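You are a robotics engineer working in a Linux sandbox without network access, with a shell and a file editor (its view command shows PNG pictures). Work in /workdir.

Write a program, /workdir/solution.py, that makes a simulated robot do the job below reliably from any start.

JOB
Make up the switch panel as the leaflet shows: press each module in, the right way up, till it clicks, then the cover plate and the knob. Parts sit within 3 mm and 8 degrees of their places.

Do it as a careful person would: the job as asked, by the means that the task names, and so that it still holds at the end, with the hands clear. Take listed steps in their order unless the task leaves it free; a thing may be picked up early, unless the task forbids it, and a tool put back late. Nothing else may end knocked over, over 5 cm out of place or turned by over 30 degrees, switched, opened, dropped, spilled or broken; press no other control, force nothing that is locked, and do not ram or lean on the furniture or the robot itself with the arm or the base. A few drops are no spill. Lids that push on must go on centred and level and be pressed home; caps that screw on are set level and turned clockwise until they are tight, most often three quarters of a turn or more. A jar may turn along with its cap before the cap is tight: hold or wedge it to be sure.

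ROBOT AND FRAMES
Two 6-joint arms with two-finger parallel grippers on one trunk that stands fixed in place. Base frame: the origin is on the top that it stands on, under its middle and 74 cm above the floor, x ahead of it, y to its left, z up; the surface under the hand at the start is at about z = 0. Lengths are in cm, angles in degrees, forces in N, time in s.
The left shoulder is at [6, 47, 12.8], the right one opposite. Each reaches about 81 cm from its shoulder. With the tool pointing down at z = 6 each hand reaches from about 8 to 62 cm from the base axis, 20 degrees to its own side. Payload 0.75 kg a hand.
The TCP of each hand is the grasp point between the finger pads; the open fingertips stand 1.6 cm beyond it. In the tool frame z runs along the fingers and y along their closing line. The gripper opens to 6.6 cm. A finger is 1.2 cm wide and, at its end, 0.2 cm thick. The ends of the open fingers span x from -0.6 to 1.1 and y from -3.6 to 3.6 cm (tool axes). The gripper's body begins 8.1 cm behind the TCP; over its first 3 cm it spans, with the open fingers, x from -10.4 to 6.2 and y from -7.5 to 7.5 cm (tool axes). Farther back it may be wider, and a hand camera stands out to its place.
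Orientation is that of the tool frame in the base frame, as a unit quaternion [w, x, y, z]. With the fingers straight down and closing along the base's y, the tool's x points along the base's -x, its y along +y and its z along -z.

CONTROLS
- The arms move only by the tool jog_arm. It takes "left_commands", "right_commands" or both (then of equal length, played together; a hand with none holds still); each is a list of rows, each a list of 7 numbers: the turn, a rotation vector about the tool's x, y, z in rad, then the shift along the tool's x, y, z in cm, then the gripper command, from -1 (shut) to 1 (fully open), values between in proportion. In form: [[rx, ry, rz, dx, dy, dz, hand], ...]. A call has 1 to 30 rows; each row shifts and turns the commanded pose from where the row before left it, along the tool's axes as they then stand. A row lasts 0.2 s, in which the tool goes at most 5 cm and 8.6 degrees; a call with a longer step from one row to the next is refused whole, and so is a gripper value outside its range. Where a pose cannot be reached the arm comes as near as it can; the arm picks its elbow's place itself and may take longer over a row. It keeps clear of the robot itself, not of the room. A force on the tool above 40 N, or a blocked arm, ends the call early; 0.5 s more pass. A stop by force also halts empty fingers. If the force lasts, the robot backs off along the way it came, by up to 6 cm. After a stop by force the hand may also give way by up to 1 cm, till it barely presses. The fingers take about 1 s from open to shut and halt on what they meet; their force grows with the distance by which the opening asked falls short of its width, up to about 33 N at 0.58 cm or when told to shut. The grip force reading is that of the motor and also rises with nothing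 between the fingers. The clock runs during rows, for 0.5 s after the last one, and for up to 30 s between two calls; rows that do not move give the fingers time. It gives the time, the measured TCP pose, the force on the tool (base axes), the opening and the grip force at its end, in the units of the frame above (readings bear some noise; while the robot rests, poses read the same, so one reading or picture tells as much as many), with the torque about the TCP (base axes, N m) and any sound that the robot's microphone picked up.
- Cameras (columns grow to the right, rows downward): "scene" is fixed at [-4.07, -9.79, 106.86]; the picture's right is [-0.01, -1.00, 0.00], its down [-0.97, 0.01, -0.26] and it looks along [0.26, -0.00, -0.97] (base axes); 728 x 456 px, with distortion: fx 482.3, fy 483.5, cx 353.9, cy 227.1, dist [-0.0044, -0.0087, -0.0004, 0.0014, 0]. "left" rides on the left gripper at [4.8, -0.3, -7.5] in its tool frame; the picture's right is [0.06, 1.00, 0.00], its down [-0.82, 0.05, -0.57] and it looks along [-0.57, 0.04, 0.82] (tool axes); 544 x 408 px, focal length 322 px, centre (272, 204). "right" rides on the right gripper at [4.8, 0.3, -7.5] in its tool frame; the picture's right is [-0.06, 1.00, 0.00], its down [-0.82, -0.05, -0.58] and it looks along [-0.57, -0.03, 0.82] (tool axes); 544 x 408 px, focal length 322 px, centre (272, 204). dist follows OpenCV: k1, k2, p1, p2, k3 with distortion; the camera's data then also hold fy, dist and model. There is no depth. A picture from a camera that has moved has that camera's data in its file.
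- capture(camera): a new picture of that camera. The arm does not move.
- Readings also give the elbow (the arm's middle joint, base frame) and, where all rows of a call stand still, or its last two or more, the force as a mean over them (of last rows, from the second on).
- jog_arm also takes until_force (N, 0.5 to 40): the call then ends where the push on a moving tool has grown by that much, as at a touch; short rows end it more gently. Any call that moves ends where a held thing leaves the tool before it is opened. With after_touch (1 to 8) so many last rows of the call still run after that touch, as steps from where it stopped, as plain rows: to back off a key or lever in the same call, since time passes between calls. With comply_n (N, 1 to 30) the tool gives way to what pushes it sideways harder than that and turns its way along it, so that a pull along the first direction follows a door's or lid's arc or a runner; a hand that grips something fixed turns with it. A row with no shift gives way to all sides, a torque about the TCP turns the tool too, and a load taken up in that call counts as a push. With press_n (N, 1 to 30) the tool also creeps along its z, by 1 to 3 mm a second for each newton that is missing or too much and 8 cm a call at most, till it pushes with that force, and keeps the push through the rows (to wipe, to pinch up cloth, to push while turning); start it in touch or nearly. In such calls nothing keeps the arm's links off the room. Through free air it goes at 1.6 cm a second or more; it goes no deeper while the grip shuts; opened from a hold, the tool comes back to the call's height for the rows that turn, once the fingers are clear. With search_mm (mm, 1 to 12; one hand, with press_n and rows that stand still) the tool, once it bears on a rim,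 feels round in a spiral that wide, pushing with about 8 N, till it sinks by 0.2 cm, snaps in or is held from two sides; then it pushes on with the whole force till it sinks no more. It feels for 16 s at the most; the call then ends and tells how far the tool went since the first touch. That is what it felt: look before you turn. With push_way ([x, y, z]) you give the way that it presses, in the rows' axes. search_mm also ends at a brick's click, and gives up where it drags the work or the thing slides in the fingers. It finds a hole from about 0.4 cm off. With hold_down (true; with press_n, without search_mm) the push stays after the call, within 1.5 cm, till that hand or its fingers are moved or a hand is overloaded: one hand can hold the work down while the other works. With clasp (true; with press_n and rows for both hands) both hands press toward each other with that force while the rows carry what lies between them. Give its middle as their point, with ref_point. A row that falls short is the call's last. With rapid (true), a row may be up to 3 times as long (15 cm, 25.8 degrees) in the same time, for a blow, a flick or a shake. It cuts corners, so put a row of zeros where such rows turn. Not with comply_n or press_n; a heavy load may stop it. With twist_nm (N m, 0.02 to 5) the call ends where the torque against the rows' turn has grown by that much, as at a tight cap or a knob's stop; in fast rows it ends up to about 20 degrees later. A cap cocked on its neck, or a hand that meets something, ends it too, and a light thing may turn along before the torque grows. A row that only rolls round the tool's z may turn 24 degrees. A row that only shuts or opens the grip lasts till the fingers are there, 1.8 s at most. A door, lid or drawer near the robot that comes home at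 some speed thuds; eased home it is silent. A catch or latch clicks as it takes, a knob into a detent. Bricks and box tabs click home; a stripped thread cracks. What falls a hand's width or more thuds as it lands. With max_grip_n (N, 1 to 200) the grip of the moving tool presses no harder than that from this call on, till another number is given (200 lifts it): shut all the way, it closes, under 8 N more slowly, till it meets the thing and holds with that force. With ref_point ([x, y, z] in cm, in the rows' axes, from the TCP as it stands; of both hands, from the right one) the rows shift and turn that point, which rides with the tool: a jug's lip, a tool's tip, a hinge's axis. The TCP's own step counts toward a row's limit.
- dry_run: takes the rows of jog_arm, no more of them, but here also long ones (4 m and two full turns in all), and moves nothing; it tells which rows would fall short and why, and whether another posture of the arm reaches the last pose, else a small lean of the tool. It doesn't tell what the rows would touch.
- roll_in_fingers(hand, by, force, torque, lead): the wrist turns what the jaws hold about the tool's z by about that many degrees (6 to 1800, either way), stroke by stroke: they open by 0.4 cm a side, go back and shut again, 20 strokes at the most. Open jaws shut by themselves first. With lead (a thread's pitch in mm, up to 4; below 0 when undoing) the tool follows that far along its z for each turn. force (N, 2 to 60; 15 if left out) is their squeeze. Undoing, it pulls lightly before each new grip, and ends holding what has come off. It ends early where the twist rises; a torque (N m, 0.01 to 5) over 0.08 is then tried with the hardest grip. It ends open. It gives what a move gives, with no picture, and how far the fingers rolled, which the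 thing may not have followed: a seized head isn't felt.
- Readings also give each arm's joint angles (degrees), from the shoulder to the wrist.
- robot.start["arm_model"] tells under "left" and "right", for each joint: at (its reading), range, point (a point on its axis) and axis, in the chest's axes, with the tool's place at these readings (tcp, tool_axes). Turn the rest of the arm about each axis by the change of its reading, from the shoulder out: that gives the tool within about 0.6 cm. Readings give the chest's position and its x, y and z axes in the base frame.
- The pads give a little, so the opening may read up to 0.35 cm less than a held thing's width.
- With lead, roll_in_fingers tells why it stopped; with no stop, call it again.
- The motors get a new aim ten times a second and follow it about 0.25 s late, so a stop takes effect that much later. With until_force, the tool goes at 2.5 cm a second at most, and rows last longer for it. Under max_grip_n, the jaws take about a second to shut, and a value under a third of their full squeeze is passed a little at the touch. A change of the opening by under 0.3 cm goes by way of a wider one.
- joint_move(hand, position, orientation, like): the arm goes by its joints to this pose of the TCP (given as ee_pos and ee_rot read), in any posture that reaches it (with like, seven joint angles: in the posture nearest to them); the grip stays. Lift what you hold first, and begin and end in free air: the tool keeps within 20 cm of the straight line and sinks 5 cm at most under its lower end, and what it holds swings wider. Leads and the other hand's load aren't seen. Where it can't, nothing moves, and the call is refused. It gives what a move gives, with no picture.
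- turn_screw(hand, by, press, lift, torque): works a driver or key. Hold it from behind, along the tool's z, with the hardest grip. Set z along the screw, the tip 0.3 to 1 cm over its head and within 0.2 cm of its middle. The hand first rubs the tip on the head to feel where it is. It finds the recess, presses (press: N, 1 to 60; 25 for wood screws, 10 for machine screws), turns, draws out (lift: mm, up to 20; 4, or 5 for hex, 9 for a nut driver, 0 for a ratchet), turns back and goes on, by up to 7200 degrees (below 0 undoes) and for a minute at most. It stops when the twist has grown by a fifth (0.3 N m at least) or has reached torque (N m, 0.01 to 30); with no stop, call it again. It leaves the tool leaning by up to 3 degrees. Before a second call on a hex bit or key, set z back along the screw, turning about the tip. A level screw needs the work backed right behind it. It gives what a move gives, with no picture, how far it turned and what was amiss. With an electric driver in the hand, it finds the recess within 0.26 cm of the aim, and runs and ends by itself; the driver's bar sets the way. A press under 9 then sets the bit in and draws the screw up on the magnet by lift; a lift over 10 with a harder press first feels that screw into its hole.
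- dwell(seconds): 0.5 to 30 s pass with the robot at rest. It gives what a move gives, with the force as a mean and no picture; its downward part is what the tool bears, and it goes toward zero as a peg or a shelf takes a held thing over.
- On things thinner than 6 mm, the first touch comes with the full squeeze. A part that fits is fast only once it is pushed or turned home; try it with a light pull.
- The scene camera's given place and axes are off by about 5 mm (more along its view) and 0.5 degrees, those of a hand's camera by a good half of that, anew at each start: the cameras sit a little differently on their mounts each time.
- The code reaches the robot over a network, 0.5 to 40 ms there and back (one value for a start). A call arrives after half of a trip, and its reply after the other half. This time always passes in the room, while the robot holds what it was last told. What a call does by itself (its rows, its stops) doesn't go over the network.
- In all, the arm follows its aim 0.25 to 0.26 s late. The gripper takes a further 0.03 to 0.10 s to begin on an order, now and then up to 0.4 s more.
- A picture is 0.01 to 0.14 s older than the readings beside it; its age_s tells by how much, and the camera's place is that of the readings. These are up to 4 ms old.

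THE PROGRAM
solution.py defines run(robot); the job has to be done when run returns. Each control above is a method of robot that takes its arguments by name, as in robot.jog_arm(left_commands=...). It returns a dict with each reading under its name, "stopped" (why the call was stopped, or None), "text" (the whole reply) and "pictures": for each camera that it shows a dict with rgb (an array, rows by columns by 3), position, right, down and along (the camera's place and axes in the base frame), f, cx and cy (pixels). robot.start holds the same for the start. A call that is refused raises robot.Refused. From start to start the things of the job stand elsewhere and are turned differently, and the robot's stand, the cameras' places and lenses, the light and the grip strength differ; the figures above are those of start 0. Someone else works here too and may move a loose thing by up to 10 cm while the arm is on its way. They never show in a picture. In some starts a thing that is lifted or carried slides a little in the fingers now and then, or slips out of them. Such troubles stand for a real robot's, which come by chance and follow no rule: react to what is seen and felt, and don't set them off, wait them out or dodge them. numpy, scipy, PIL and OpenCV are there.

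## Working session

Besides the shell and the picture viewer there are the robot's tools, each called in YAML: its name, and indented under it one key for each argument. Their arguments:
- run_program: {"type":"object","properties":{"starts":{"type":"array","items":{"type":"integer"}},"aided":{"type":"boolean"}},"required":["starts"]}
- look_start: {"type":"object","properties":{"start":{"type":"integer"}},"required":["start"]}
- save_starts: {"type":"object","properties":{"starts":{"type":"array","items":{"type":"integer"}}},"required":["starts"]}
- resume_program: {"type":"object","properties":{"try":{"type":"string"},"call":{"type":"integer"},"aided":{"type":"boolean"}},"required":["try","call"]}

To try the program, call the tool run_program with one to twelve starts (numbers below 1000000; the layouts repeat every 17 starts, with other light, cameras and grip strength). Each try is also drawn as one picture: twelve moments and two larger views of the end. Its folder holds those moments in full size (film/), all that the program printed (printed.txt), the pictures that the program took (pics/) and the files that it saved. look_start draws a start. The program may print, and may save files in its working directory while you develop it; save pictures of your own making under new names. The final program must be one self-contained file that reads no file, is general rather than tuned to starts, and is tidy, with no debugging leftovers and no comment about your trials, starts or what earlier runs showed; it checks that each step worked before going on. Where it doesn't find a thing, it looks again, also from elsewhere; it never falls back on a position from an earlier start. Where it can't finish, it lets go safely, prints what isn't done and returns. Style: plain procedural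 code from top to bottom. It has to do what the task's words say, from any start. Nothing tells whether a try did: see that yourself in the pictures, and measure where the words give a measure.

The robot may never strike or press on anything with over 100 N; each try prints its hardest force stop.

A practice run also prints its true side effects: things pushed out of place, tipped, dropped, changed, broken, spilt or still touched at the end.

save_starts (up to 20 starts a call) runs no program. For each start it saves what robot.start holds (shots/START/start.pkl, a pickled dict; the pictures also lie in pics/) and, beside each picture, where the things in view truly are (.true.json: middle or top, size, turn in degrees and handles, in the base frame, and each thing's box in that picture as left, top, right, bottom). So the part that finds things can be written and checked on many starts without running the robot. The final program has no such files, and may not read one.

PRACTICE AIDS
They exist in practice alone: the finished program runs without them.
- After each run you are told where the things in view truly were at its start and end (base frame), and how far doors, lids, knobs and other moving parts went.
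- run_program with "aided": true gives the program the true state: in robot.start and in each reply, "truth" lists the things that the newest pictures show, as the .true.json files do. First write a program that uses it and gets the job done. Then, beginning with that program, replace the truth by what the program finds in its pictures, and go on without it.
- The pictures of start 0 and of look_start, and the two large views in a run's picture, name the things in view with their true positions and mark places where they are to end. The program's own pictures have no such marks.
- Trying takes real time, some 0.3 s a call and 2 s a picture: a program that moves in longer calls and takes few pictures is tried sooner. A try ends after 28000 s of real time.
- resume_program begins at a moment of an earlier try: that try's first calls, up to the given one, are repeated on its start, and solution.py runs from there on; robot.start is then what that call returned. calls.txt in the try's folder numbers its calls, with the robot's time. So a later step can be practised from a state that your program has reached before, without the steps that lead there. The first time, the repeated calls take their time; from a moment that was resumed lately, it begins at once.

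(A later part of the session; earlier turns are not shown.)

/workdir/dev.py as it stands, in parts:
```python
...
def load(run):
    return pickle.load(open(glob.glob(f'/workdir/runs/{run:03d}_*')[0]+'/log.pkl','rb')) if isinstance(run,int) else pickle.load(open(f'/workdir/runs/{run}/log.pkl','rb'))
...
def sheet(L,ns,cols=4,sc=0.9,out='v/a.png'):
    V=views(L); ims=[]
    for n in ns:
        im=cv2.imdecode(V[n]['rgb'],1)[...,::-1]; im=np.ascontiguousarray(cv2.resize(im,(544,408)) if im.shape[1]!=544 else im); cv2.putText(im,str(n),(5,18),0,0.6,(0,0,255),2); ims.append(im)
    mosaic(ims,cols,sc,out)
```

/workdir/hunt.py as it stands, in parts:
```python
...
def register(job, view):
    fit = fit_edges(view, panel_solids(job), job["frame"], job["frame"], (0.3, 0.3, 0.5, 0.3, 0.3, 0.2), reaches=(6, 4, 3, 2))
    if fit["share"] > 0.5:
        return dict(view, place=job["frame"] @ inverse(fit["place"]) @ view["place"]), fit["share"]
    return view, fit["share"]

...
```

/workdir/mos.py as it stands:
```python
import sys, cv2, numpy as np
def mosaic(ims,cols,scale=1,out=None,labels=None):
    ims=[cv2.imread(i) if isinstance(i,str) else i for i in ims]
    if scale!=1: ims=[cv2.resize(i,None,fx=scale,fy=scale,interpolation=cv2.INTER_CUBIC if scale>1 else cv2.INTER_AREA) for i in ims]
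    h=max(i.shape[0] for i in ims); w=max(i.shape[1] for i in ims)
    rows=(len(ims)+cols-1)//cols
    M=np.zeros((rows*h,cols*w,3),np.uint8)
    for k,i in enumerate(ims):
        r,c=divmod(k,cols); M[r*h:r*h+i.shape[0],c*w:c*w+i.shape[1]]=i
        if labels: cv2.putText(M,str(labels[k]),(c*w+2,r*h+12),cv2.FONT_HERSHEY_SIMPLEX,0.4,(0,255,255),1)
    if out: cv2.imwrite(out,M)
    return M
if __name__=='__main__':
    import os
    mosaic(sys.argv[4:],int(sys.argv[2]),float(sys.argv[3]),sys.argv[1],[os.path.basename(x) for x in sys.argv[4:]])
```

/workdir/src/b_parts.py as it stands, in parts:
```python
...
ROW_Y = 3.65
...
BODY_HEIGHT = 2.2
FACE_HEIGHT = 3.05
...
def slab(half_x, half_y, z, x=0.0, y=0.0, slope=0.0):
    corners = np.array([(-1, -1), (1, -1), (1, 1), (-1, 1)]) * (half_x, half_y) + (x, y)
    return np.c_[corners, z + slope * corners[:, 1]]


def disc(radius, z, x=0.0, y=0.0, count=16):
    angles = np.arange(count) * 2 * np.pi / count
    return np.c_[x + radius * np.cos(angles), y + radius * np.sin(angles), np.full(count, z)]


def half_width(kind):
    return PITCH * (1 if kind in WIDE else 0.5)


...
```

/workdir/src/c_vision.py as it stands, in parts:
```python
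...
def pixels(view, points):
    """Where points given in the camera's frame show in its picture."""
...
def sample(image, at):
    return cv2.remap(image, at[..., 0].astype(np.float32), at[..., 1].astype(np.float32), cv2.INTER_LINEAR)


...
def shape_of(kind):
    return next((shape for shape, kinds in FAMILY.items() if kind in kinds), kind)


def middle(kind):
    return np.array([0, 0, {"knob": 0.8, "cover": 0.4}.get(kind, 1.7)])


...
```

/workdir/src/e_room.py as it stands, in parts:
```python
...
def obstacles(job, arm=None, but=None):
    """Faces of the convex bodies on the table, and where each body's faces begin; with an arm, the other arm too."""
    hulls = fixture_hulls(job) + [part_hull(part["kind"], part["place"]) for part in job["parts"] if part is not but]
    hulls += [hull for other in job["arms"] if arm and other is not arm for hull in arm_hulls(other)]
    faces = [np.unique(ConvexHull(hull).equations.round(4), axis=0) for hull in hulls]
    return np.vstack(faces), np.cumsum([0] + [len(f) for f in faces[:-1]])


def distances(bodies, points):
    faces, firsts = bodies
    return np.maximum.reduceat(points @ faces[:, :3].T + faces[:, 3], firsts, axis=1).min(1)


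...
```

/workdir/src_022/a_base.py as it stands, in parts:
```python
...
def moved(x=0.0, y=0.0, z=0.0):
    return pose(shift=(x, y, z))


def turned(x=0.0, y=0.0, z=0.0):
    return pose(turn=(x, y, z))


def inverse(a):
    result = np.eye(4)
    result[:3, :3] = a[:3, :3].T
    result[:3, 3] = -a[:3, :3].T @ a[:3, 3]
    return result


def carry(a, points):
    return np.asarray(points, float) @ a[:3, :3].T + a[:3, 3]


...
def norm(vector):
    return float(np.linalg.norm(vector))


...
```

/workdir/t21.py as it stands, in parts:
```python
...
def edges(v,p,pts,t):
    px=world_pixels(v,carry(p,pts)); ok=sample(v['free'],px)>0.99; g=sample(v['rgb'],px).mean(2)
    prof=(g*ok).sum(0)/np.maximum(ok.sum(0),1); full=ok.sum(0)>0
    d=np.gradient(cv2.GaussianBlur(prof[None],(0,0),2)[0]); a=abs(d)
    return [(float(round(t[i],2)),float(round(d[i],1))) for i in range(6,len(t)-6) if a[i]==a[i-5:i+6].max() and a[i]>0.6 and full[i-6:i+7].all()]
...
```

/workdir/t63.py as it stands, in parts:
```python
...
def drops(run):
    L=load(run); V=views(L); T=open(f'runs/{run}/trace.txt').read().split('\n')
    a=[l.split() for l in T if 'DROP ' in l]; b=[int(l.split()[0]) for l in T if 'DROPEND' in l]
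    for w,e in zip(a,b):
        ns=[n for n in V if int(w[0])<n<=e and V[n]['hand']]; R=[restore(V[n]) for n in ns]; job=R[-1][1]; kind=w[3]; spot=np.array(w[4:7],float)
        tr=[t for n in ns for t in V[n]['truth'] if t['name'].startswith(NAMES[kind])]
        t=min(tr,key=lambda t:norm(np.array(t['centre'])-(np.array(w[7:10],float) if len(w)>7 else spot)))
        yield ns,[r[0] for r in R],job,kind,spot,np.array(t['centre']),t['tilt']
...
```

```bash
cd /workdir && cat hunt.py t63.py harness.py dev.py x4.py resume.py tsum.sh
```

```text
def layers(solids, local):
    eye = inverse(local)[:3, 3]
    result = []
    for points, paint in solids if eye[2] > max(points[:, 2].max() for points, _ in solids[:2]) else solids[::-1]:
        result.append((points, paint))
        if paint.endswith("box"):
            for axis, sign in itertools.product(range(3), (-1, 1)):
                along = sign * points[:, axis]
                if sign * eye[axis] - along.max() > 0.12 * norm(eye):
                    result.append((points[along > along.max() - 0.1] + 0.02 * sign * np.eye(3)[axis], f"{paint} {axis}"))
    return result
for _p in ("white","black","dark"):
    SHADE[_p+" box"]={"dark":0.45}.get(_p,SHADE[_p])
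    for _a in range(3): SHADE[f"{_p} box {_a}"]=SHADE[_p+" box"]+0.01*(_a+1)
def boxed(kind):
    return [(points, paint + " box" * (paint in ("white","black","dark") and kind != "cover")) for points, paint in SOLIDS[kind]]

def spread_directions(count):
    z, around = (np.arange(count) + 0.5) / count, np.arange(count) * 2.39996
    return np.stack([np.sqrt(1 - z * z) * np.cos(around), np.sqrt(1 - z * z) * np.sin(around), z], 1)
WAYS = spread_directions(64).astype(np.float32)

def wire(kind, spacing):
    """Points along a part's edges, and the way each edge runs."""
    half = half_width(kind)
    if kind == "cover":
        rings = [slab(10.37, 7.77, 0.8), slab(9.08, 2.33, 0.8, y=ROW_Y), slab(9.08, 2.33, 0.8, y=-ROW_Y)]
    elif kind == "knob":
        rings = [disc(1.165, z, count=12) for z in (0, 1.55)]
    else:
        rings = [slab(half - 0.15, 1.78, z) for z in (0.1, BODY_HEIGHT)] + [slab(half - 0.04, 2.23, z) for z in (BODY_HEIGHT, FACE_HEIGHT)]
    edges = [pair for index, ring in enumerate(rings) for pair in zip(ring, np.roll(ring, 1, 0)) if len(rings) < 4 or index != 1]
    if len(rings) == 4:
        edges += [*zip(*rings[:2]), *zip(*rings[2:])]
    points, ways = [], []
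    for a, b in edges:
        count = max(1, round(norm(b - a) / spacing))
        points += [a + (b - a) * (k + 0.5) / count for k in range(count)]
        ways += [(b - a) / norm(b - a)] * count
    return np.array(points) - middle(kind), np.array(ways)

def edge_planes(view, points, blur):
    """For points of the world: how clear an edge shows there, and the normal of the plane through it and the camera."""
    grey = cv2.GaussianBlur(np.log(view["smooth"][..., :2].mean(2) + 20), (0, 0), 0.7)
    slope = (cv2.Sobel(grey, cv2.CV_32F, 1, 0) + 1j * cv2.Sobel(grey, cv2.CV_32F, 0, 1)) / 8
    doubled = slope ** 2 / (abs(slope) ** 2 + EPS ** 2) * view["free"]
    doubled = cv2.GaussianBlur(np.dstack([doubled.real, doubled.imag]).astype(np.float32), (0, 0), blur)
    local = carry(inverse(view["place"]), points)
    real, imaginary = np.moveaxis(sample(doubled, pixels(view, local)), -1, 0)
    angle = np.arctan2(imaginary, real) / 2
    normals = np.cross(local, np.stack([-np.sin(angle), np.cos(angle), 0 * angle], -1)) @ view["place"][:3, :3].T
    return np.minimum(np.hypot(real, imaginary) * GAIN*max(1,blur/2), 1), (normals / np.linalg.norm(normals, axis=-1, keepdims=True)).astype(np.float32)
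EPS=0.012; GAIN=2.0
def vote(views, bodies, kind, spot, top=60):
    step, spacing, turn_step, reach = {"cover": (0.6, 2.0, 5, 26), "knob": (0.25, 0.6, 15, 13)}.get(kind, (0.3, 0.9, 12, 16))
    axis = np.arange(-reach, reach, step)
    grid = np.stack(np.meshgrid(np.arange(-2.4, 12.6, step), axis + spot[1], axis + spot[0], indexing="ij")[::-1], -1)
    room = np.array([distances(bodies, level.reshape(-1, 3)) for level in grid]).ravel()
    grid2 = grid.reshape(-1, len(axis), 3)
    seen = [edge_planes(view, grid2, 0.5 * step * view["f"] / norm(view["place"][:3, 3] - spot)) for view in views]
    free = (room > 0.25) & (grid[..., 2].ravel() > -0.3)
    votes = []
    for way in WAYS:
        each = np.array([clear.ravel() * np.maximum(0, 1 - (normals.reshape(-1, 3) @ way / 0.3) ** 2) for clear, normals in seen], np.float32)
        votes.append((100 * free * COMB(each)).astype(np.uint16))
    points, ways = wire(kind, spacing)
    ups = spread_directions(int(20000 / turn_step ** 2))
    ups = ups[ups[:, 2] > 0.7] if kind == "cover" else np.vstack([ups, -ups])
    strides = np.array([1, len(axis), len(axis) ** 2])
    margin = int(np.ceil((11 if kind == "cover" else 3.3) / step))
    zm = int(np.ceil((3.0) / step))
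    first = int(zm * strides[2] + margin * (strides[1] + 1)); 
    pad = int(14 / step) * strides[2]
    votes = [np.pad(v, pad) for v in votes]
    count = int(8.4 / step) * strides[2]
    centres = grid.reshape(-1, 3)[first:first + count]
    usable = ((abs(centres - spot)[:, :2] < reach - margin * step).all(1) & (room[first:first + count] > 0.3)).astype(np.uint16)
    turns = [turned(z=np.degrees(np.arctan2(y, x))) @ turned(y=np.degrees(np.arccos(z))) @ turned(z=roll)
             for x, y, z in ups for roll in range(0, 1 if kind == "knob" else 180, turn_step)]
    best = np.zeros(count, np.uint32); tops=[]
    for index, turn in enumerate(turns):
        total = np.zeros(count, np.uint16)
        for offset, way in zip(np.round(carry(turn, points) / step).astype(int) @ strides + first + pad, abs(carry(turn, ways) @ WAYS.T).argmax(1)):
            total += votes[way][offset:offset + count]
        np.maximum(best, total.astype(np.uint32) << 16 | index, out=best)
    best *= usable
    found = []
    for at in np.argsort(best)[::-1][:20000]:
        score, turn = best[at] >> 16, turns[best[at] & 65535]
        near = [other for other in found if norm(other[2] - centres[at]) < 7 * step]
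        if len(found) < top and len(near) < 4 and all(norm(other[2] - centres[at]) > 3 * step or other[1][:3, 2] @ turn[:3, 2] < 0.8 for other in near):
            found.append((score / len(points) / 100, moved(*centres[at]) @ turn @ moved(*-middle(kind)), centres[at]))
        if len(found)==top: break
    return [f[:2] for f in found]

def fit_views(views, kind, place, rounds=((7, 5), (4, 3), (3, 2), (2, 2)), solids=None):
    solids = solids or boxed(kind)
    for reaches in rounds:
        centre = moved(*carry(place, middle(kind)))
        fits = [fit_edges(view, solids, place, centre, np.array((4, 4, 4, 0.15, 0.15, 0.15))*reaches[0]/4, reaches=reaches) for view in views]
        steps = [six(inverse(centre) @ fit["place"] @ inverse(place) @ centre) for fit in fits]
        step = np.average(steps, 0, [max(fit["support"], 0) + 0.01 for fit in fits])
        place = centre @ pose(step[:3], step[3:]) @ inverse(centre) @ place
    return {"kind": kind, "place": place, "shares": np.array([fit["share"] for fit in fits]), "support": sum(max(0, fit["support"]) for fit in fits)}

def register(job, view):
    fit = fit_edges(view, panel_solids(job), job["frame"], job["frame"], (0.3, 0.3, 0.5, 0.3, 0.3, 0.2), reaches=(6, 4, 3, 2))
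    if fit["share"] > 0.5:
        return dict(view, place=job["frame"] @ inverse(fit["place"]) @ view["place"]), fit["share"]
    return view, fit["share"]

def COMB(each): return np.sqrt(np.maximum(0,each.sum(0) ** 2 - (each ** 2).sum(0))/2)
exec(open("dev.py").read()); exec(open("hunt.py").read())
import re
NAMES={'plain':'plain','red':'red-l','blank':'blank','regulator':'fan r','charger':'black','amber':'amber','socket':'socke','knob':'grey ','cover':'white'}
def drops(run):
    L=load(run); V=views(L); T=open(f'runs/{run}/trace.txt').read().split('\n')
    a=[l.split() for l in T if 'DROP ' in l]; b=[int(l.split()[0]) for l in T if 'DROPEND' in l]
    for w,e in zip(a,b):
        ns=[n for n in V if int(w[0])<n<=e and V[n]['hand']]; R=[restore(V[n]) for n in ns]; job=R[-1][1]; kind=w[3]; spot=np.array(w[4:7],float)
        tr=[t for n in ns for t in V[n]['truth'] if t['name'].startswith(NAMES[kind])]
        t=min(tr,key=lambda t:norm(np.array(t['centre'])-(np.array(w[7:10],float) if len(w)>7 else spot)))
        yield ns,[r[0] for r in R],job,kind,spot,np.array(t['centre']),t['tilt']
if __name__=='__main__':
  for run in sys.argv[1:]:
   for ns,vs,job,kind,spot,c,tilt in drops(run):
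    t=time.time(); vs=[register(job,v)[0] for v in vs]
    bodies=obstacles(dict(job,parts=[p for p in job['parts'] if p['kind']=='cover'!=kind]))
    F=vote(vs,bodies,kind,spot,30); t1=time.time()
    G=[dict(fit_views(vs,kind,p,solids=boxed(kind)[:None if kind=='cover' else 2]),rank=i,score=s) for i,(s,p) in enumerate(F)]
    G.sort(key=lambda g:-g['support'])
    print(ns[0],kind,c,tilt,'%.0f+%.0fs'%(t1-t,time.time()-t1)); shown=[]
    for g in G:
        m=carry(g['place'],middle(kind))
        if len(shown)<3 and all(norm(m-o)>1.5 for o in shown):
            shown.append(m); print('   %s rank %2d %.2f sup %.0f'%('*' if norm(m-c)<0.8 else ' ',g['rank'],g['score'],g['support']),g['shares'],m.round(1),'tilt %.0f'%np.degrees(np.arccos(g['place'][2,2])),'in %.1f'%distances(bodies,carry(g['place'],wire(kind,0.9)[0]+middle(kind))).min())


# ---- practice harness
import pickle as _pickle, time as _time, traceback as _tb
np.set_printoptions(precision=2, suppress=True, linewidth=220)
_LOG, _STATE = [], {"t": 0.0, "n": 0}
_KNOWN = ("stopped", "text", "time_s", "pictures", "truth", "chest", "left_", "right_", "left j", "right j")
def extras(reply):
    return {k: v for k, v in reply.items() if not k.startswith(_KNOWN) or k == "stopped" and v}
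def trace(*a):
    line = f"{_STATE['n']:4d} {_STATE['t']:6.1f} " + " ".join(f"{x:.2f}" if isinstance(x, float) else str(x) for x in a)
    open("trace.txt", "a").write(line + "\n")
class _Robot:
    def __init__(self, robot): self._r = robot; self.start = robot.start; self.Refused = robot.Refused
    def __getattr__(self, name):
        def call(**k):
            r = getattr(self._r, name)(**k); _STATE["n"] += 1; _STATE["t"] = r.get("time_s", _STATE["t"])
            if name == "dry_run": trace("dry", r["text"][:150]); return r
            _STATE["last"] = r
            if r.get("stopped"): trace("STOPPED", name, r["stopped"])
            if name != "capture" and extras(r) or r.get("heard") and name == "capture": trace("extra", name, extras(r))
            return r
        return call
_look, _follow, _run, _begin, _above = look, follow, run, begin, look_from_above
def _keep(view, **k):
    job = _STATE.get("job")
    _LOG.append(dict(k, tag="view", n=_STATE["n"], truth=_STATE["last"].get("truth"), rgb=cv2.imencode(".png", view["rgb"].astype(np.uint8))[1], free=cv2.imencode(".png", (view["free"] * 255).astype(np.uint8))[1],
        cam={key: view[key] for key in ("f", "fy", "cx", "cy", "dist", "place") if key in view},
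        job=job and _pickle.dumps({key: v for key, v in job.items() if key not in ("robot", "arms")}), arms=job and _pickle.dumps([{key: v for key, v in a.items() if key not in ("robot",)} for a in job["arms"]])))
    return view
def look(arm): return _keep(_look(arm), hand=arm["hand"])
def look_from_above(job, *a, **k): _STATE["job"] = job; return _keep(_above(job, *a, **k), hand=None)
def follow(arm, path, learn=0.0, **k):
    q0, learned, known = arm["q"].copy(), arm["learned"].copy(), arm["aim_known"]; ok = _follow(arm, path, learn, **k); h = arm["hand"]
    _LOG.append(dict(tag="move", n=_STATE["n"], hand=h, q0=q0, q=arm["q"].copy(), aim=arm["aim"].copy(), path=[angles(arm, t) - arm["errors"][:6] for t in path], learn=learn, learned=learned, ok=ok, known=known, k=k, held=bool(arm["held"])))
    return ok
def run(robot):
    t = _time.time(); c = _time.process_time()
    try: _run(_Robot(robot))
    except Exception: print(_tb.format_exc()); trace(_tb.format_exc())
    finally:
        _pickle.dump(_LOG, open("log.pkl", "wb")); print(f"wall {_time.time() - t:.0f} cpu {_time.process_time() - c:.0f} sim {_STATE['t']:.0f} calls {_STATE['n']}")
import pickle, json, time, sys, glob
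for f in sorted(glob.glob('/workdir/src/[a-y]_*.py')): exec(compile(open(f).read(),f,'exec'))
from mos import mosaic
np.set_printoptions(precision=2,suppress=True,linewidth=200)
def show(view,items,sc=2,free=None,im=None):
    if im is None: im=cv2.resize(view['rgb'].astype(np.uint8)[...,::-1],None,fx=sc,fy=sc,interpolation=cv2.INTER_CUBIC)
    for solids,place in items:
        pts=outline(unmasked(view),solids,inverse(view['place'])@place)[0]
        for q in (world_pixels(view,carry(place,pts))+0.5)*sc-0.5: cv2.circle(im,tuple(np.round(q*8).astype(int)),8,(0,255,255),-1,cv2.LINE_AA,3)
    return im
def trace(*a): print(*[f'{x:.2f}' if isinstance(x,float) else x for x in a])
def load(run):
    return pickle.load(open(glob.glob(f'/workdir/runs/{run:03d}_*')[0]+'/log.pkl','rb')) if isinstance(run,int) else pickle.load(open(f'/workdir/runs/{run}/log.pkl','rb'))
def views(L): return {e['n']:e for e in L if e['tag']=='view'}
def restore(e):
    v=make_view(dict(e['cam'],rgb=cv2.imdecode(e['rgb'],1)),e['cam']['place']); v['free']=cv2.imdecode(e['free'],0).astype(np.float32)/255
    job=pickle.loads(e['job']); job['arms']=pickle.loads(e['arms']); arm=[a for a in job['arms'] if a['hand']==e['hand']]
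    return v,job,(arm[0] if arm else None)
def sheet(L,ns,cols=4,sc=0.9,out='v/a.png'):
    V=views(L); ims=[]
    for n in ns:
        im=cv2.imdecode(V[n]['rgb'],1)[...,::-1]; im=np.ascontiguousarray(cv2.resize(im,(544,408)) if im.shape[1]!=544 else im); cv2.putText(im,str(n),(5,18),0,0.6,(0,0,255),2); ims.append(im)
    mosaic(ims,cols,sc,out)
import os
NAMES={'plain':'plain','red':'red-l','blank':'blank','regulator':'fan r','charger':'black','amber':'amber','socket':'socke','knob':'grey ','cover':'white'}
def _run(robot):
    job=begin(robot); steps=list_steps(job); rng=np.random.default_rng(int.from_bytes(os.urandom(4),'little')); todo=[s for s in steps if not s["done"]]; drops=0
    first=todo[0]; rest=[s for s in todo[1:] if s["kind"]!="cover"]; rng.shuffle(rest)
    for step in [first]+rest+[s for s in todo[1:] if s["kind"]=="cover"]:
        for _ in range(3):
            if any(a["held"] for a in job["arms"]): break
            m=best_plan(job,[p for p in job["parts"] if p["kind"]==step["kind"] and not astray(job,p)],[job["frame"]@t@moved(z=5) for t in step["targets"]])
            if m: pick(job,m["arm"],m["part"],m["grip"])
        arm=next((a for a in job["arms"] if a["held"]),None)
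        if not arm: continue
        kind=arm["held"]["kind"]; look_from_above(job); before=[t["centre"] for t in _STATE["last"]["truth"]]
        for _ in range(30):
            xy=rng.uniform(-1,1,2)*((15,12) if kind=="cover" else (12,9.5))
            tool=job["frame"]@moved(*xy,3)@turned(z=rng.normal()*20+180*rng.integers(2))@inverse(arm["held"]["in_hand"])
            if strain(arm,tool)<np.inf and go_to(job,arm,moved(z=rng.uniform(0,1))@hover(tool)): break
        place=true_tool(arm)@arm["held"]["in_hand"]; spot=carry(place,middle(kind))*(1,1,0)+(0,0,4)
        let_go(arm,2.5); job["upset"]=True; survey(job)
        known=[place_of(p) for p in old] if (old:=_STATE.get("old")) else []
        new=[t for t in _STATE["last"]["truth"] if t["name"].startswith(NAMES[kind]) and all(norm(np.subtract(t["centre"],b))>0.6 for b in before) and (t["tilt"]>3 or abs(t["centre"][2]-4.7)>0.4)]
        if not new: trace("VANISHED",kind,spot); continue
        t=min(new,key=lambda t:norm(t["centre"]-spot)); c=np.array(t["centre"]); x,y,_=carry(inverse(job["frame"]),c)
        trace("LANDED",kind,spot,c,t["tilt"],[(p["kind"],place_of(p).round(1).tolist()) for p in job["parts"] if norm(place_of(p)-c)<3])
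        if abs(x)<16 and abs(y)<13.5 or kind=="cover":
            spot=spot if norm((spot-c)[:2])<9 else (c+rng.normal(size=3)*3)*(1,1,0)+(0,0,4)
            trace("DROP",kind,*spot,*c,t["tilt"]); look_at(job,spot,4,30 if kind=="cover" else 24); trace("DROPEND")
import sys,pickle,base64,subprocess
run,n=sys.argv[1],int(sys.argv[2]); subprocess.run(['bash','build.sh'])
e=[e for e in pickle.load(open(f'runs/{run}/log.pkl','rb')) if e['tag']=='view' and e['n']==n][0]
blob=base64.b64encode(pickle.dumps((e['job'],e['arms']))).decode()
open('solution.py','a').write(f'''
import base64
_steps=list_steps
def begin(robot):
    j,a=_pickle.loads(base64.b64decode("{blob}")); job=_pickle.loads(j); job["robot"]=robot; job["arms"]=_pickle.loads(a)
    for arm in job["arms"]: arm["robot"]=robot; arm["sounds"]=job["sounds"]
    _STATE["job"]=job; _STATE["n"]={n}
    for arm in job["arms"]: send(arm,[arm["aim"]])
    return job
def list_steps(job):
    return [dict(s, done=bool("slot" in s and s["slot"]["home"] or s["kind"]=="cover" and job["cover_home"])) for s in _steps(job)]
'''+(open(sys.argv[3]).read() if len(sys.argv)>3 else ''))
# brief: unusual lines of a run's trace
grep -vE " (extra capture|panel 0\.[6-9]|panel 1|miss|held|track [a-z]+ (0\.[7-9]|1)|face|grasp|width|press |home|sighting|dry|lies (0\.[7-9]|1)|lowered)" runs/$1/trace.txt | grep -v "heard.: .*snap" | cut -c1-${2:-150}
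```

```bash
cd /workdir && cat t62.py; python3 t62.py s 2>&1 | tail -70 | cut -c1-170; grep -hE "LANDED|VANISHED" runs/023_*/trace.txt runs/025_*/trace.txt | cut -c1-150
```

```text
import glob,re,sys
for f in sorted(glob.glob('runs/0[12]*/trace.txt')):
    if f<'runs/014' or 'runs/023' in f: continue
    T=[l for l in open(f).read().split('\n') if l.strip()]; step=None; k=0; ys=None; pop=False
    for i,l in enumerate(T):
        w=l.split()
        if len(w)>3 and w[2]=='STEP': step=w[3]; k+=1
        if len(w)>3 and w[2] in('SLID','LOST') and sys.argv[1]=='s': print(f[5:16],w[0],step,' '.join(w[2:]),'| prev',' '.join(next(x for x in T[:i][::-1] if 'extra' not in x and 'DID' not in x and 'STOP' not in x).split()[2:4]))
        if k==12 and len(w)>3 and w[2]=='press' and w[3]=='14' and ys is None: ys=' '.join(w[4:8])
        if k==12 and 'pop' in l: pop=True
    if sys.argv[1]=='p' and ys: print(f[5:16],pop,ys[:24])
019_start5/ 469 red LOST red 2.16 [ 21.61 -20.85 12.29] | prev plan red
020_start11 130 plain SLID 0.43 0.90 [ 1.15 -4.44 -1.26 0.12 -0.19 -0.05] | prev width 4.30
020_start11 324 amber SLID 0.76 0.93 [ 1.43 2.99 -0.86 -0.28 -0.15 0.2 ] | prev width 4.37
020_start11 376 red SLID 0.53 0.85 [ 1.02 2.43 -0.2 -0.14 -0.16 0.09] | prev width 4.39
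020_start11 496 red SLID 0.68 0.86 [ 2.88 -0.8 -0.18 0.05 -0.21 -0. ] | prev width 4.28
020_start11 520 red SLID 0.77 0.86 [ 1.42 -1.32 -0.93 0.12 -0.2 0.03] | prev width 4.30
020_start12 702 red SLID 0.66 0.77 [-1. 1.75 -0.7 -0.08 0.19 0.03] | prev width 2.07
020_start12 709 red SLID 0.40 0.65 [ 0.13 2.77 0.56 -0.16 0. 0.64] | prev plan red
020_start5/ 52 plain SLID 0.20 0.89 [-0.05 -9.37 0.42 0.07 0.01 0.68] | prev width 4.37
020_start8/ 197 plain SLID 0.32 0.63 [ 1.08 -39.84 -0.09 0.07 0. 0.35] | prev width 2.08
021_start13 253 regulator SLID 0.45 0.92 [-0.18 -3.16 0.13 0. 0. 0.06] | prev plan regulator
021_start13 628 knob SLID 0.61 0.84 [-0.34 2.41 -0.06 0.09 0.01 -0.13] | prev plan knob
021_start16 557 cover LOST cover 0.00 [ 33.22 -12.27 11.83] | prev plan cover
021_start8/ 194 plain SLID 0.29 0.65 [ 0.74 -41.93 0.14 0.14 0.01 0.25] | prev width 2.08
021_start8/ 345 regulator SLID 0.25 0.84 [ 0.02 -0.64 0. 0.1 -0. 0.53] | prev plan regulator
024_start15 329 amber SLID 0.42 0.95 [-0.42 -3.08 0.44 0. -0. 0.1 ] | prev plan amber
024_start34 333 amber SLID 0.37 0.67 [ -0.57 -31.93 -0.06 0.17 -0. 0.09] | prev width 2.07
024_start34 511 cover LOST cover 0.00 [ 36.97 -27.46 11.74] | prev width 2.59
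024_start35 348 amber SLID 0.57 0.68 [-1.11 1.91 -0.06 -0. -0.01 0.02] | prev miss [-0.01
024_start36 467 socket SLID 0.41 0.93 [ 0.04 -7.69 0.05 -0.06 -0.02 0.05] | prev width 4.22
024_start36 514 cover LOST cover 0.00 [30.21 -8. 11.78] | prev plan cover
024_start37 152 plain SLID 0.45 0.88 [-0.32 -3.89 -0.12 0.01 -0. 0.06] | prev miss [-1.27
024_start43 88 plain SLID 0.44 0.82 [-0.21 -7.98 -0.1 0.02 0.03 0.09] | prev width 4.24
024_start43 572 cover SLID 0.25 0.92 [-0.23 -0.33 0.03 0.15 0.01 0.26] | prev plan cover
 189  355.0 LANDED red [24.38 -4.64  4.  ] [49.2  3.2  1.1] 87 []
 203  387.9 LANDED socket [32.58 12.32  4.  ] [24.7 12.7  6.7] 180 []
 229  447.8 LANDED knob [24.11 12.68  4.  ] [24.1 12.7  9.1] 0 []
 254  511.7 LANDED amber [35.24 10.15  4.  ] [50.8  6.9  2.1] 77 []
 267  539.0 LANDED red [31.32 -1.54  4.  ] [48.9  3.7  1.1] 87 [('red', [48.8, 4.6, 1.7])]
 281  573.9 LANDED blank [34.03  4.76  4.  ] [46.5 -2.2  1.1] 87 [('blank', [46.8, -2.0, 1.1])]
 294  606.5 LANDED regulator [22.25 -5.21  4.  ] [ 26.6 -14.1   2.2] 87 [('blank', [27.4, -13.6, 1.2])]
 307  632.4 LANDED socket [20.57 14.09  4.  ] [20.5 10.6  7.4] 87 []
 332  696.2 LANDED charger [31.28  5.59  4.  ] [39.6  0.9  1.5] 0 [('charger', [39.8, 1.2, 1.7])]
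 358  771.0 LANDED cover [29.1  -2.34  4.  ] [29.4 -2.1  5.9] 6 []
```

```bash
cd /workdir && sed -n 275,365p src/c_vision.py
```

```text
        if best is None or scores.max() > best[0]:
            v, u = np.unravel_index(scores.argmax(), scores.shape)
            ideal = weights[inner].max(2)
            shown = float((ideal * seen[v:v + len(ideal), u:u + len(ideal)]).sum())
            best = (float(scores.max()), place, u - slide, v - slide, shown, shown / float(ideal.sum()))
    score, place, u, v, shown, share = best
    centre, eye = carry(place, middle(shape)), camera["place"][:3, 3]
    ray = centre - eye + camera["place"][:3, :3] @ (u / scale, v / scale, 0)
    shift = eye + ray * (centre[2] - eye[2]) / ray[2] - centre
    return {"kind": shape, "place": moved(*shift) @ place, "score": score / scale ** 2,
            "match": score / max(shown, 1.0), "shown": share}


def read_face(view, shape, place):
    """Kind of module and way up that best explain the marks on a face, and how clearly they do.

    Glare can make black look white, so from near only the marks tell the charger from the other narrow modules.
    """
    scale, size = 16, 112
    centre = carry(place, (0, 0, FACE_HEIGHT))
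    camera, lookup = close_up(view, centre, scale, size)
    pixel = scale * norm(centre - view["place"][:3, 3]) / view["f"]
    blur = np.hypot(1.0, 0.9 * pixel)
    seen = np.log(cv2.GaussianBlur(sample(view["rgb"], lookup), (0, 0), 1.0) + 8)
    border = 0.2 + 0.8 * pixel / scale
    face = np.zeros((size, size), np.float32)
    fill_hull(face, world_pixels(camera, carry(place, slab(half_width(shape) - border, 2.25 - border, FACE_HEIGHT + 0.1))), 1)
    v, u = np.nonzero(face * sample(view["free"], lookup) > 0.99)
    if len(u) < 60 or camera["place"][:3, 2] @ place[:3, 2] > -0.3:
        return shape, place, 0.0
    u0, v0 = (u - size / 2) / size, (v - size / 2) / size
    trend = np.linalg.qr(np.stack([np.ones(len(u)), u0, v0, u0 * u0, u0 * v0, v0 * v0], 1))[0]

    def detail(values):
        level = values.mean(1, keepdims=True)
        colour = values - level
        return np.c_[level - trend @ (trend.T @ level), colour - colour.mean(0)].ravel()

    seen = detail(seen[v, u])
    costs = []
    kinds = FAMILY["blank"] + FAMILY["charger"] if shape != "socket" and pixel < 0.1 * scale else FAMILY[shape]
    for kind, yaw in itertools.product(kinds, (0, 90, 180, 270)):
        if yaw in (90, 270) and kind not in WIDE or yaw == 180 and kind in ("blank", "amber"):
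            continue
        drawn = np.full((size, size, 3), TINT[SOLIDS[kind][1][1]], np.float32)
        paint_part(camera, SOLIDS[kind][1:], place @ turned(z=yaw), drawn, TINT)
        drawn = detail(np.log(cv2.GaussianBlur(drawn, (0, 0), blur) + 0.04)[v, u])
        gain = np.clip(drawn @ seen / (drawn @ drawn + 1e-9), 0.35, 1.3)
        costs.append((float(np.sum((seen - gain * drawn) ** 2)), kind, yaw))
    costs.sort()
    return costs[0][1], place @ turned(z=costs[0][2]), (costs[1][0] / costs[0][0] - 1) * (len(u) > 0.85 * face.sum())


def place_of(part):
    return carry(part["place"], middle(part["kind"]))


def propped(view, part):
    """The part, drawn toward the camera if it would else be sunk into the table."""
    sunk = max(0, -0.2 - carry(part["place"], np.vstack(BODIES[part["kind"]]))[:, 2].min())
    ray = view["place"][:3, 3] - place_of(part)
    return dict(part, place=moved(*ray * sunk / ray[2]) @ part["place"])


def refine_part(view, table, part):
    """Fit a roughly placed part to the picture's edges and read which kind it is.

    Its blur tells how little the picture is to be trusted: the size of a pixel there, or more if the part is
    partly hidden, fits badly or has no clear face.
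    """
    pixel = norm(place_of(part) - view["place"][:3, 3]) / view["f"]
    reaches = [max(2, reach * min(1, 0.045 / pixel)) for reach in (8, 5, 3, 2)]
    tilt, clear = 0.4 if upright(part["place"]) else 6, 1.0
    for again in (False, True):
        if again and part["kind"] != "knob":
            part["kind"], part["place"], clear = read_face(view, shape_of(part["kind"]), part["place"])
        part.update(fit_edges(table, SOLIDS[part["kind"]], part["place"], moved(*place_of(part)),
                              (tilt, tilt, 10, 0.5, 0.5, 0.15), reaches=reaches))
    part["blur"] = pixel * (1 if part["shown"] > 0.97 and clear > 0.05 else 3) * (1 if upright(part["place"]) else 1.5)
    part["blur"] *= np.clip(0.85 / (part["share"] + 0.01), 1, 1.5) ** 6
    part["merit"] = part["score"] * part["share"] ** 2 * (1 if upright(part["place"]) else 0.8)
    return propped(view, part)


def examine(view, table, spot, upset):
    """The part near a spot, or None. After an upset it may also lie on a side or on its face."""
    found = []
    for lying in (False, True):
        rough = [match_shape(table, spot, shape, attitudes(shape, lying)) for shape in FAMILY]
        rough = [part for part in rough if part["match"] > 0.3 and part["shown"] > (0.9 if lying else 0.45)]
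        found += [refine_part(view, table, part) for part in rough if part["score"] > 0.65 * best_of(rough, "score")["score"]]
```

```bash
cd /workdir && cp -r src src_025 && cat > src/f_search.py <<'EOF'

# ---------------------------------------------------------------- searching for a part that has fallen and may lie anyhow

SEARCH_REACH = 12.0


def upward_ways(count):
    """So many directions, spread evenly over the upper half of a sphere."""
    z, around = (np.arange(count) + 0.5) / count, np.arange(count) * 2.39996
    return np.stack([np.sqrt(1 - z * z) * np.cos(around), np.sqrt(1 - z * z) * np.sin(around), z], 1)


def wire(shape, spacing):
    """Points along a shape's edges, from its middle, and the way that the edge runs at each."""
    half, uprights = half_width(shape), []
    if shape == "cover":
        rings = [slab(10.37, 7.77, 0.8), slab(9.08, 2.33, 0.8, y=ROW_Y), slab(9.08, 2.33, 0.8, y=-ROW_Y)]
    elif shape == "knob":
        rings = [disc(1.165, z, count=12) for z in (0, 1.55)]
    else:
        rings = [slab(half - 0.15, 1.78, 0.1)] + [slab(half - 0.04, 2.23, z) for z in (BODY_HEIGHT, FACE_HEIGHT)]
        uprights = [*zip(rings[0], rings[0] + (0, 0, BODY_HEIGHT - 0.1)), *zip(*rings[1:])]
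    points, ways = [], []
    for start, end in [edge for ring in rings for edge in zip(ring, np.roll(ring, 1, 0))] + uprights:
        count = max(1, round(norm(end - start) / spacing))
        points += [start + (end - start) * (index + 0.5) / count for index in range(count)]
        ways += count * [(end - start) / norm(end - start)]
    return np.array(points) - middle(shape), np.array(ways)


def edge_planes(view, points, blur):
    """For points of the world: how clear an edge shows there, and the normal of the plane through it and the camera."""
    grey = cv2.GaussianBlur(np.log(view["smooth"][..., :2].mean(2) + 20), (0, 0), 0.7)
    slope = (cv2.Sobel(grey, cv2.CV_32F, 1, 0) + 1j * cv2.Sobel(grey, cv2.CV_32F, 0, 1)) / 8
    doubled = slope ** 2 / (abs(slope) ** 2 + 0.012 ** 2) * view["free"]
    doubled = cv2.GaussianBlur(np.dstack([doubled.real, doubled.imag]).astype(np.float32), (0, 0), blur)
    local = carry(inverse(view["place"]), points)
    real, imaginary = np.moveaxis(sample(doubled, pixels(view, local)), -1, 0)
    angle = np.arctan2(imaginary, real) / 2
    normals = np.cross(local, np.stack([-np.sin(angle), np.cos(angle), 0 * angle], -1)) @ view["place"][:3, :3].T
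    normals /= np.linalg.norm(normals, axis=-1, keepdims=True)
    return np.minimum(np.hypot(real, imaginary) * max(2, blur), 1), normals.astype(np.float32)


def likely_places(views, bodies, shape, spot, count):
    """Poses round a spot in which the shape's edges run through free space where two or more pictures show edges."""
    step, turn_step = (0.6, 5) if shape == "cover" else (0.3, 12)
    points, runs = wire(shape, 3 * step)
    margin, ways = int(np.linalg.norm(points, axis=1).max() / step) + 1, upward_ways(64).astype(np.float32)
    side = np.arange(-SEARCH_REACH - margin * step, SEARCH_REACH + margin * step, step)
    grid = np.stack(np.meshgrid(np.arange(0, 12.6, step), side + spot[1], side + spot[0], indexing="ij")[::-1], -1)
    room = np.array([distances(bodies, level.reshape(-1, 3)) for level in grid]).reshape(grid.shape[:3])
    seen = [edge_planes(view, grid.reshape(-1, len(side), 3), 0.5 * step * view["f"] / norm(view["place"][:3, 3] - spot))
            for view in views]
    votes = []
    for way in ways:
        each = np.array([clear * np.maximum(0, 1 - (normals @ way / 0.3) ** 2) for clear, normals in seen])
        pairs = np.maximum(0, each.sum(0) ** 2 - (each ** 2).sum(0)).reshape(room.shape) * (room > 0.25)
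        votes.append(np.pad((70 * np.sqrt(pairs)).astype(np.uint16), ((margin, margin), (0, 0), (0, 0))))
    ups = upward_ways(20000 // turn_step ** 2)
    turns = [turned(z=np.degrees(np.arctan2(y, x))) @ turned(y=np.degrees(np.arccos(z))) @ turned(z=roll)
             for x, y, z in (ups[ups[:, 2] > 0.7] if shape == "cover" else np.vstack([ups, -ups]))
             for roll in range(0, 1 if shape == "knob" else 180, turn_step)]
    inner = np.s_[:int(9 / step), margin:-margin, margin:-margin]
    best, which = np.zeros(room[inner].shape, np.uint16), np.zeros(room[inner].shape, int)
    for index, turn in enumerate(turns):
        total = np.zeros_like(best)
        for (x, y, z), way in zip(np.round(carry(turn, points) / step).astype(int) + margin, abs(carry(turn, runs) @ ways.T).argmax(1)):
            total += votes[way][z:z + len(best), y:y + best.shape[1], x:x + best.shape[2]]
        which[total > best] = index
        np.maximum(best, total, out=best)
    order = np.argsort(best * (room[inner] > 0.1), axis=None)[:-20000:-1]
    chosen = []
    for centre, index in zip(grid[inner].reshape(-1, 3)[order], which.ravel()[order]):
        place = moved(*centre) @ turns[index]
        near = [other for other in chosen if norm(other[:3, 3] - centre) < 7 * step]
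        if len(near) < 4 and all(norm(other[:3, 3] - centre) > 3 * step or other[:3, 2] @ place[:3, 2] < 0.8 for other in near):
            chosen.append(place)
        if len(chosen) == count:
            break
    return [place @ moved(*-middle(shape)) for place in chosen]
EOF
cat > t64.py <<'EOF'
exec(open("t63.py").read().split("if __name__")[0])
for run in sys.argv[1:]:
   for ns,vs,job,kind,spot,c,tilt in drops(run):
    vs=[register(job,v)[0] for v in vs]
    bodies=obstacles(dict(job,parts=[p for p in job['parts'] if p['kind']=='cover'!=kind]))
    t=time.time(); F=likely_places(vs,bodies,shape_of(kind),spot,60); t1=time.time()
    print(run,ns,kind,spot,c,tilt,'%.0fs'%(t1-t),[(i,int(np.degrees(np.arccos(p[2,2])))) for i,p in enumerate(F) if norm(carry(p,middle(kind))-c)<1])
EOF
sed -i 's/^def wire(/def wire_old(/; s/^def edge_planes(/def edge_planes_old(/' hunt.py; python3 t64.py 023_start14 025_start14
```

```text
023_start14 [188, 190, 193, 195] red [31.66  4.15  4.  ] [12.1 -2.9  1.8] 0 8s []
023_start14 [207, 210, 213, 216] socket [24.05  3.29  4.  ] [23.6  7.8  7.4] 87 11s [(0, 86), (16, 86), (33, 101)]
023_start14 [229, 232, 235, 238] regulator [24.54  1.77  4.  ] [13.6  5.8  1.9] 151 11s []
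023_start14 [253, 255, 258, 261] blank [24.06  7.47  4.  ] [25.   0.4  6.7] 180 8s [(7, 175), (32, 80), (38, 169)]
025_start14 [205, 207, 210, 213] socket [32.58 12.32  4.  ] [24.7 12.7  6.7] 180 11s []
025_start14 [231, 233, 236, 238] knob [24.11 12.68  4.  ] [24.1 12.7  9.1] 0 1s [(47, 139)]
025_start14 [309, 311, 314, 316] socket [20.57 14.09  4.  ] [20.5 10.6  7.4] 87 11s [(0, 88), (2, 38)]
025_start14 [334, 337, 340, 343] charger [46.82  2.3   4.  ] [39.6  0.9  1.5] 0 8s [(33, 74), (56, 12)]
025_start14 [360, 363, 367, 370] cover [29.1  -2.34  4.  ] [29.4 -2.1  5.9] 6 7s [(0, 8)]
```

```bash
cd /workdir && ls src && cat > t65.py <<'EOF'
exec(open("dev.py").read())
L=load('025_start14'); sheet(L,[205,207,210,213,360,363,367,370],4,0.9)
EOF
python3 t65.py
```

```text
a_base.py
b_parts.py
c_vision.py
d_arm.py
e_room.py
f_look.py
f_search.py
g_plan.py
h_job.py
```

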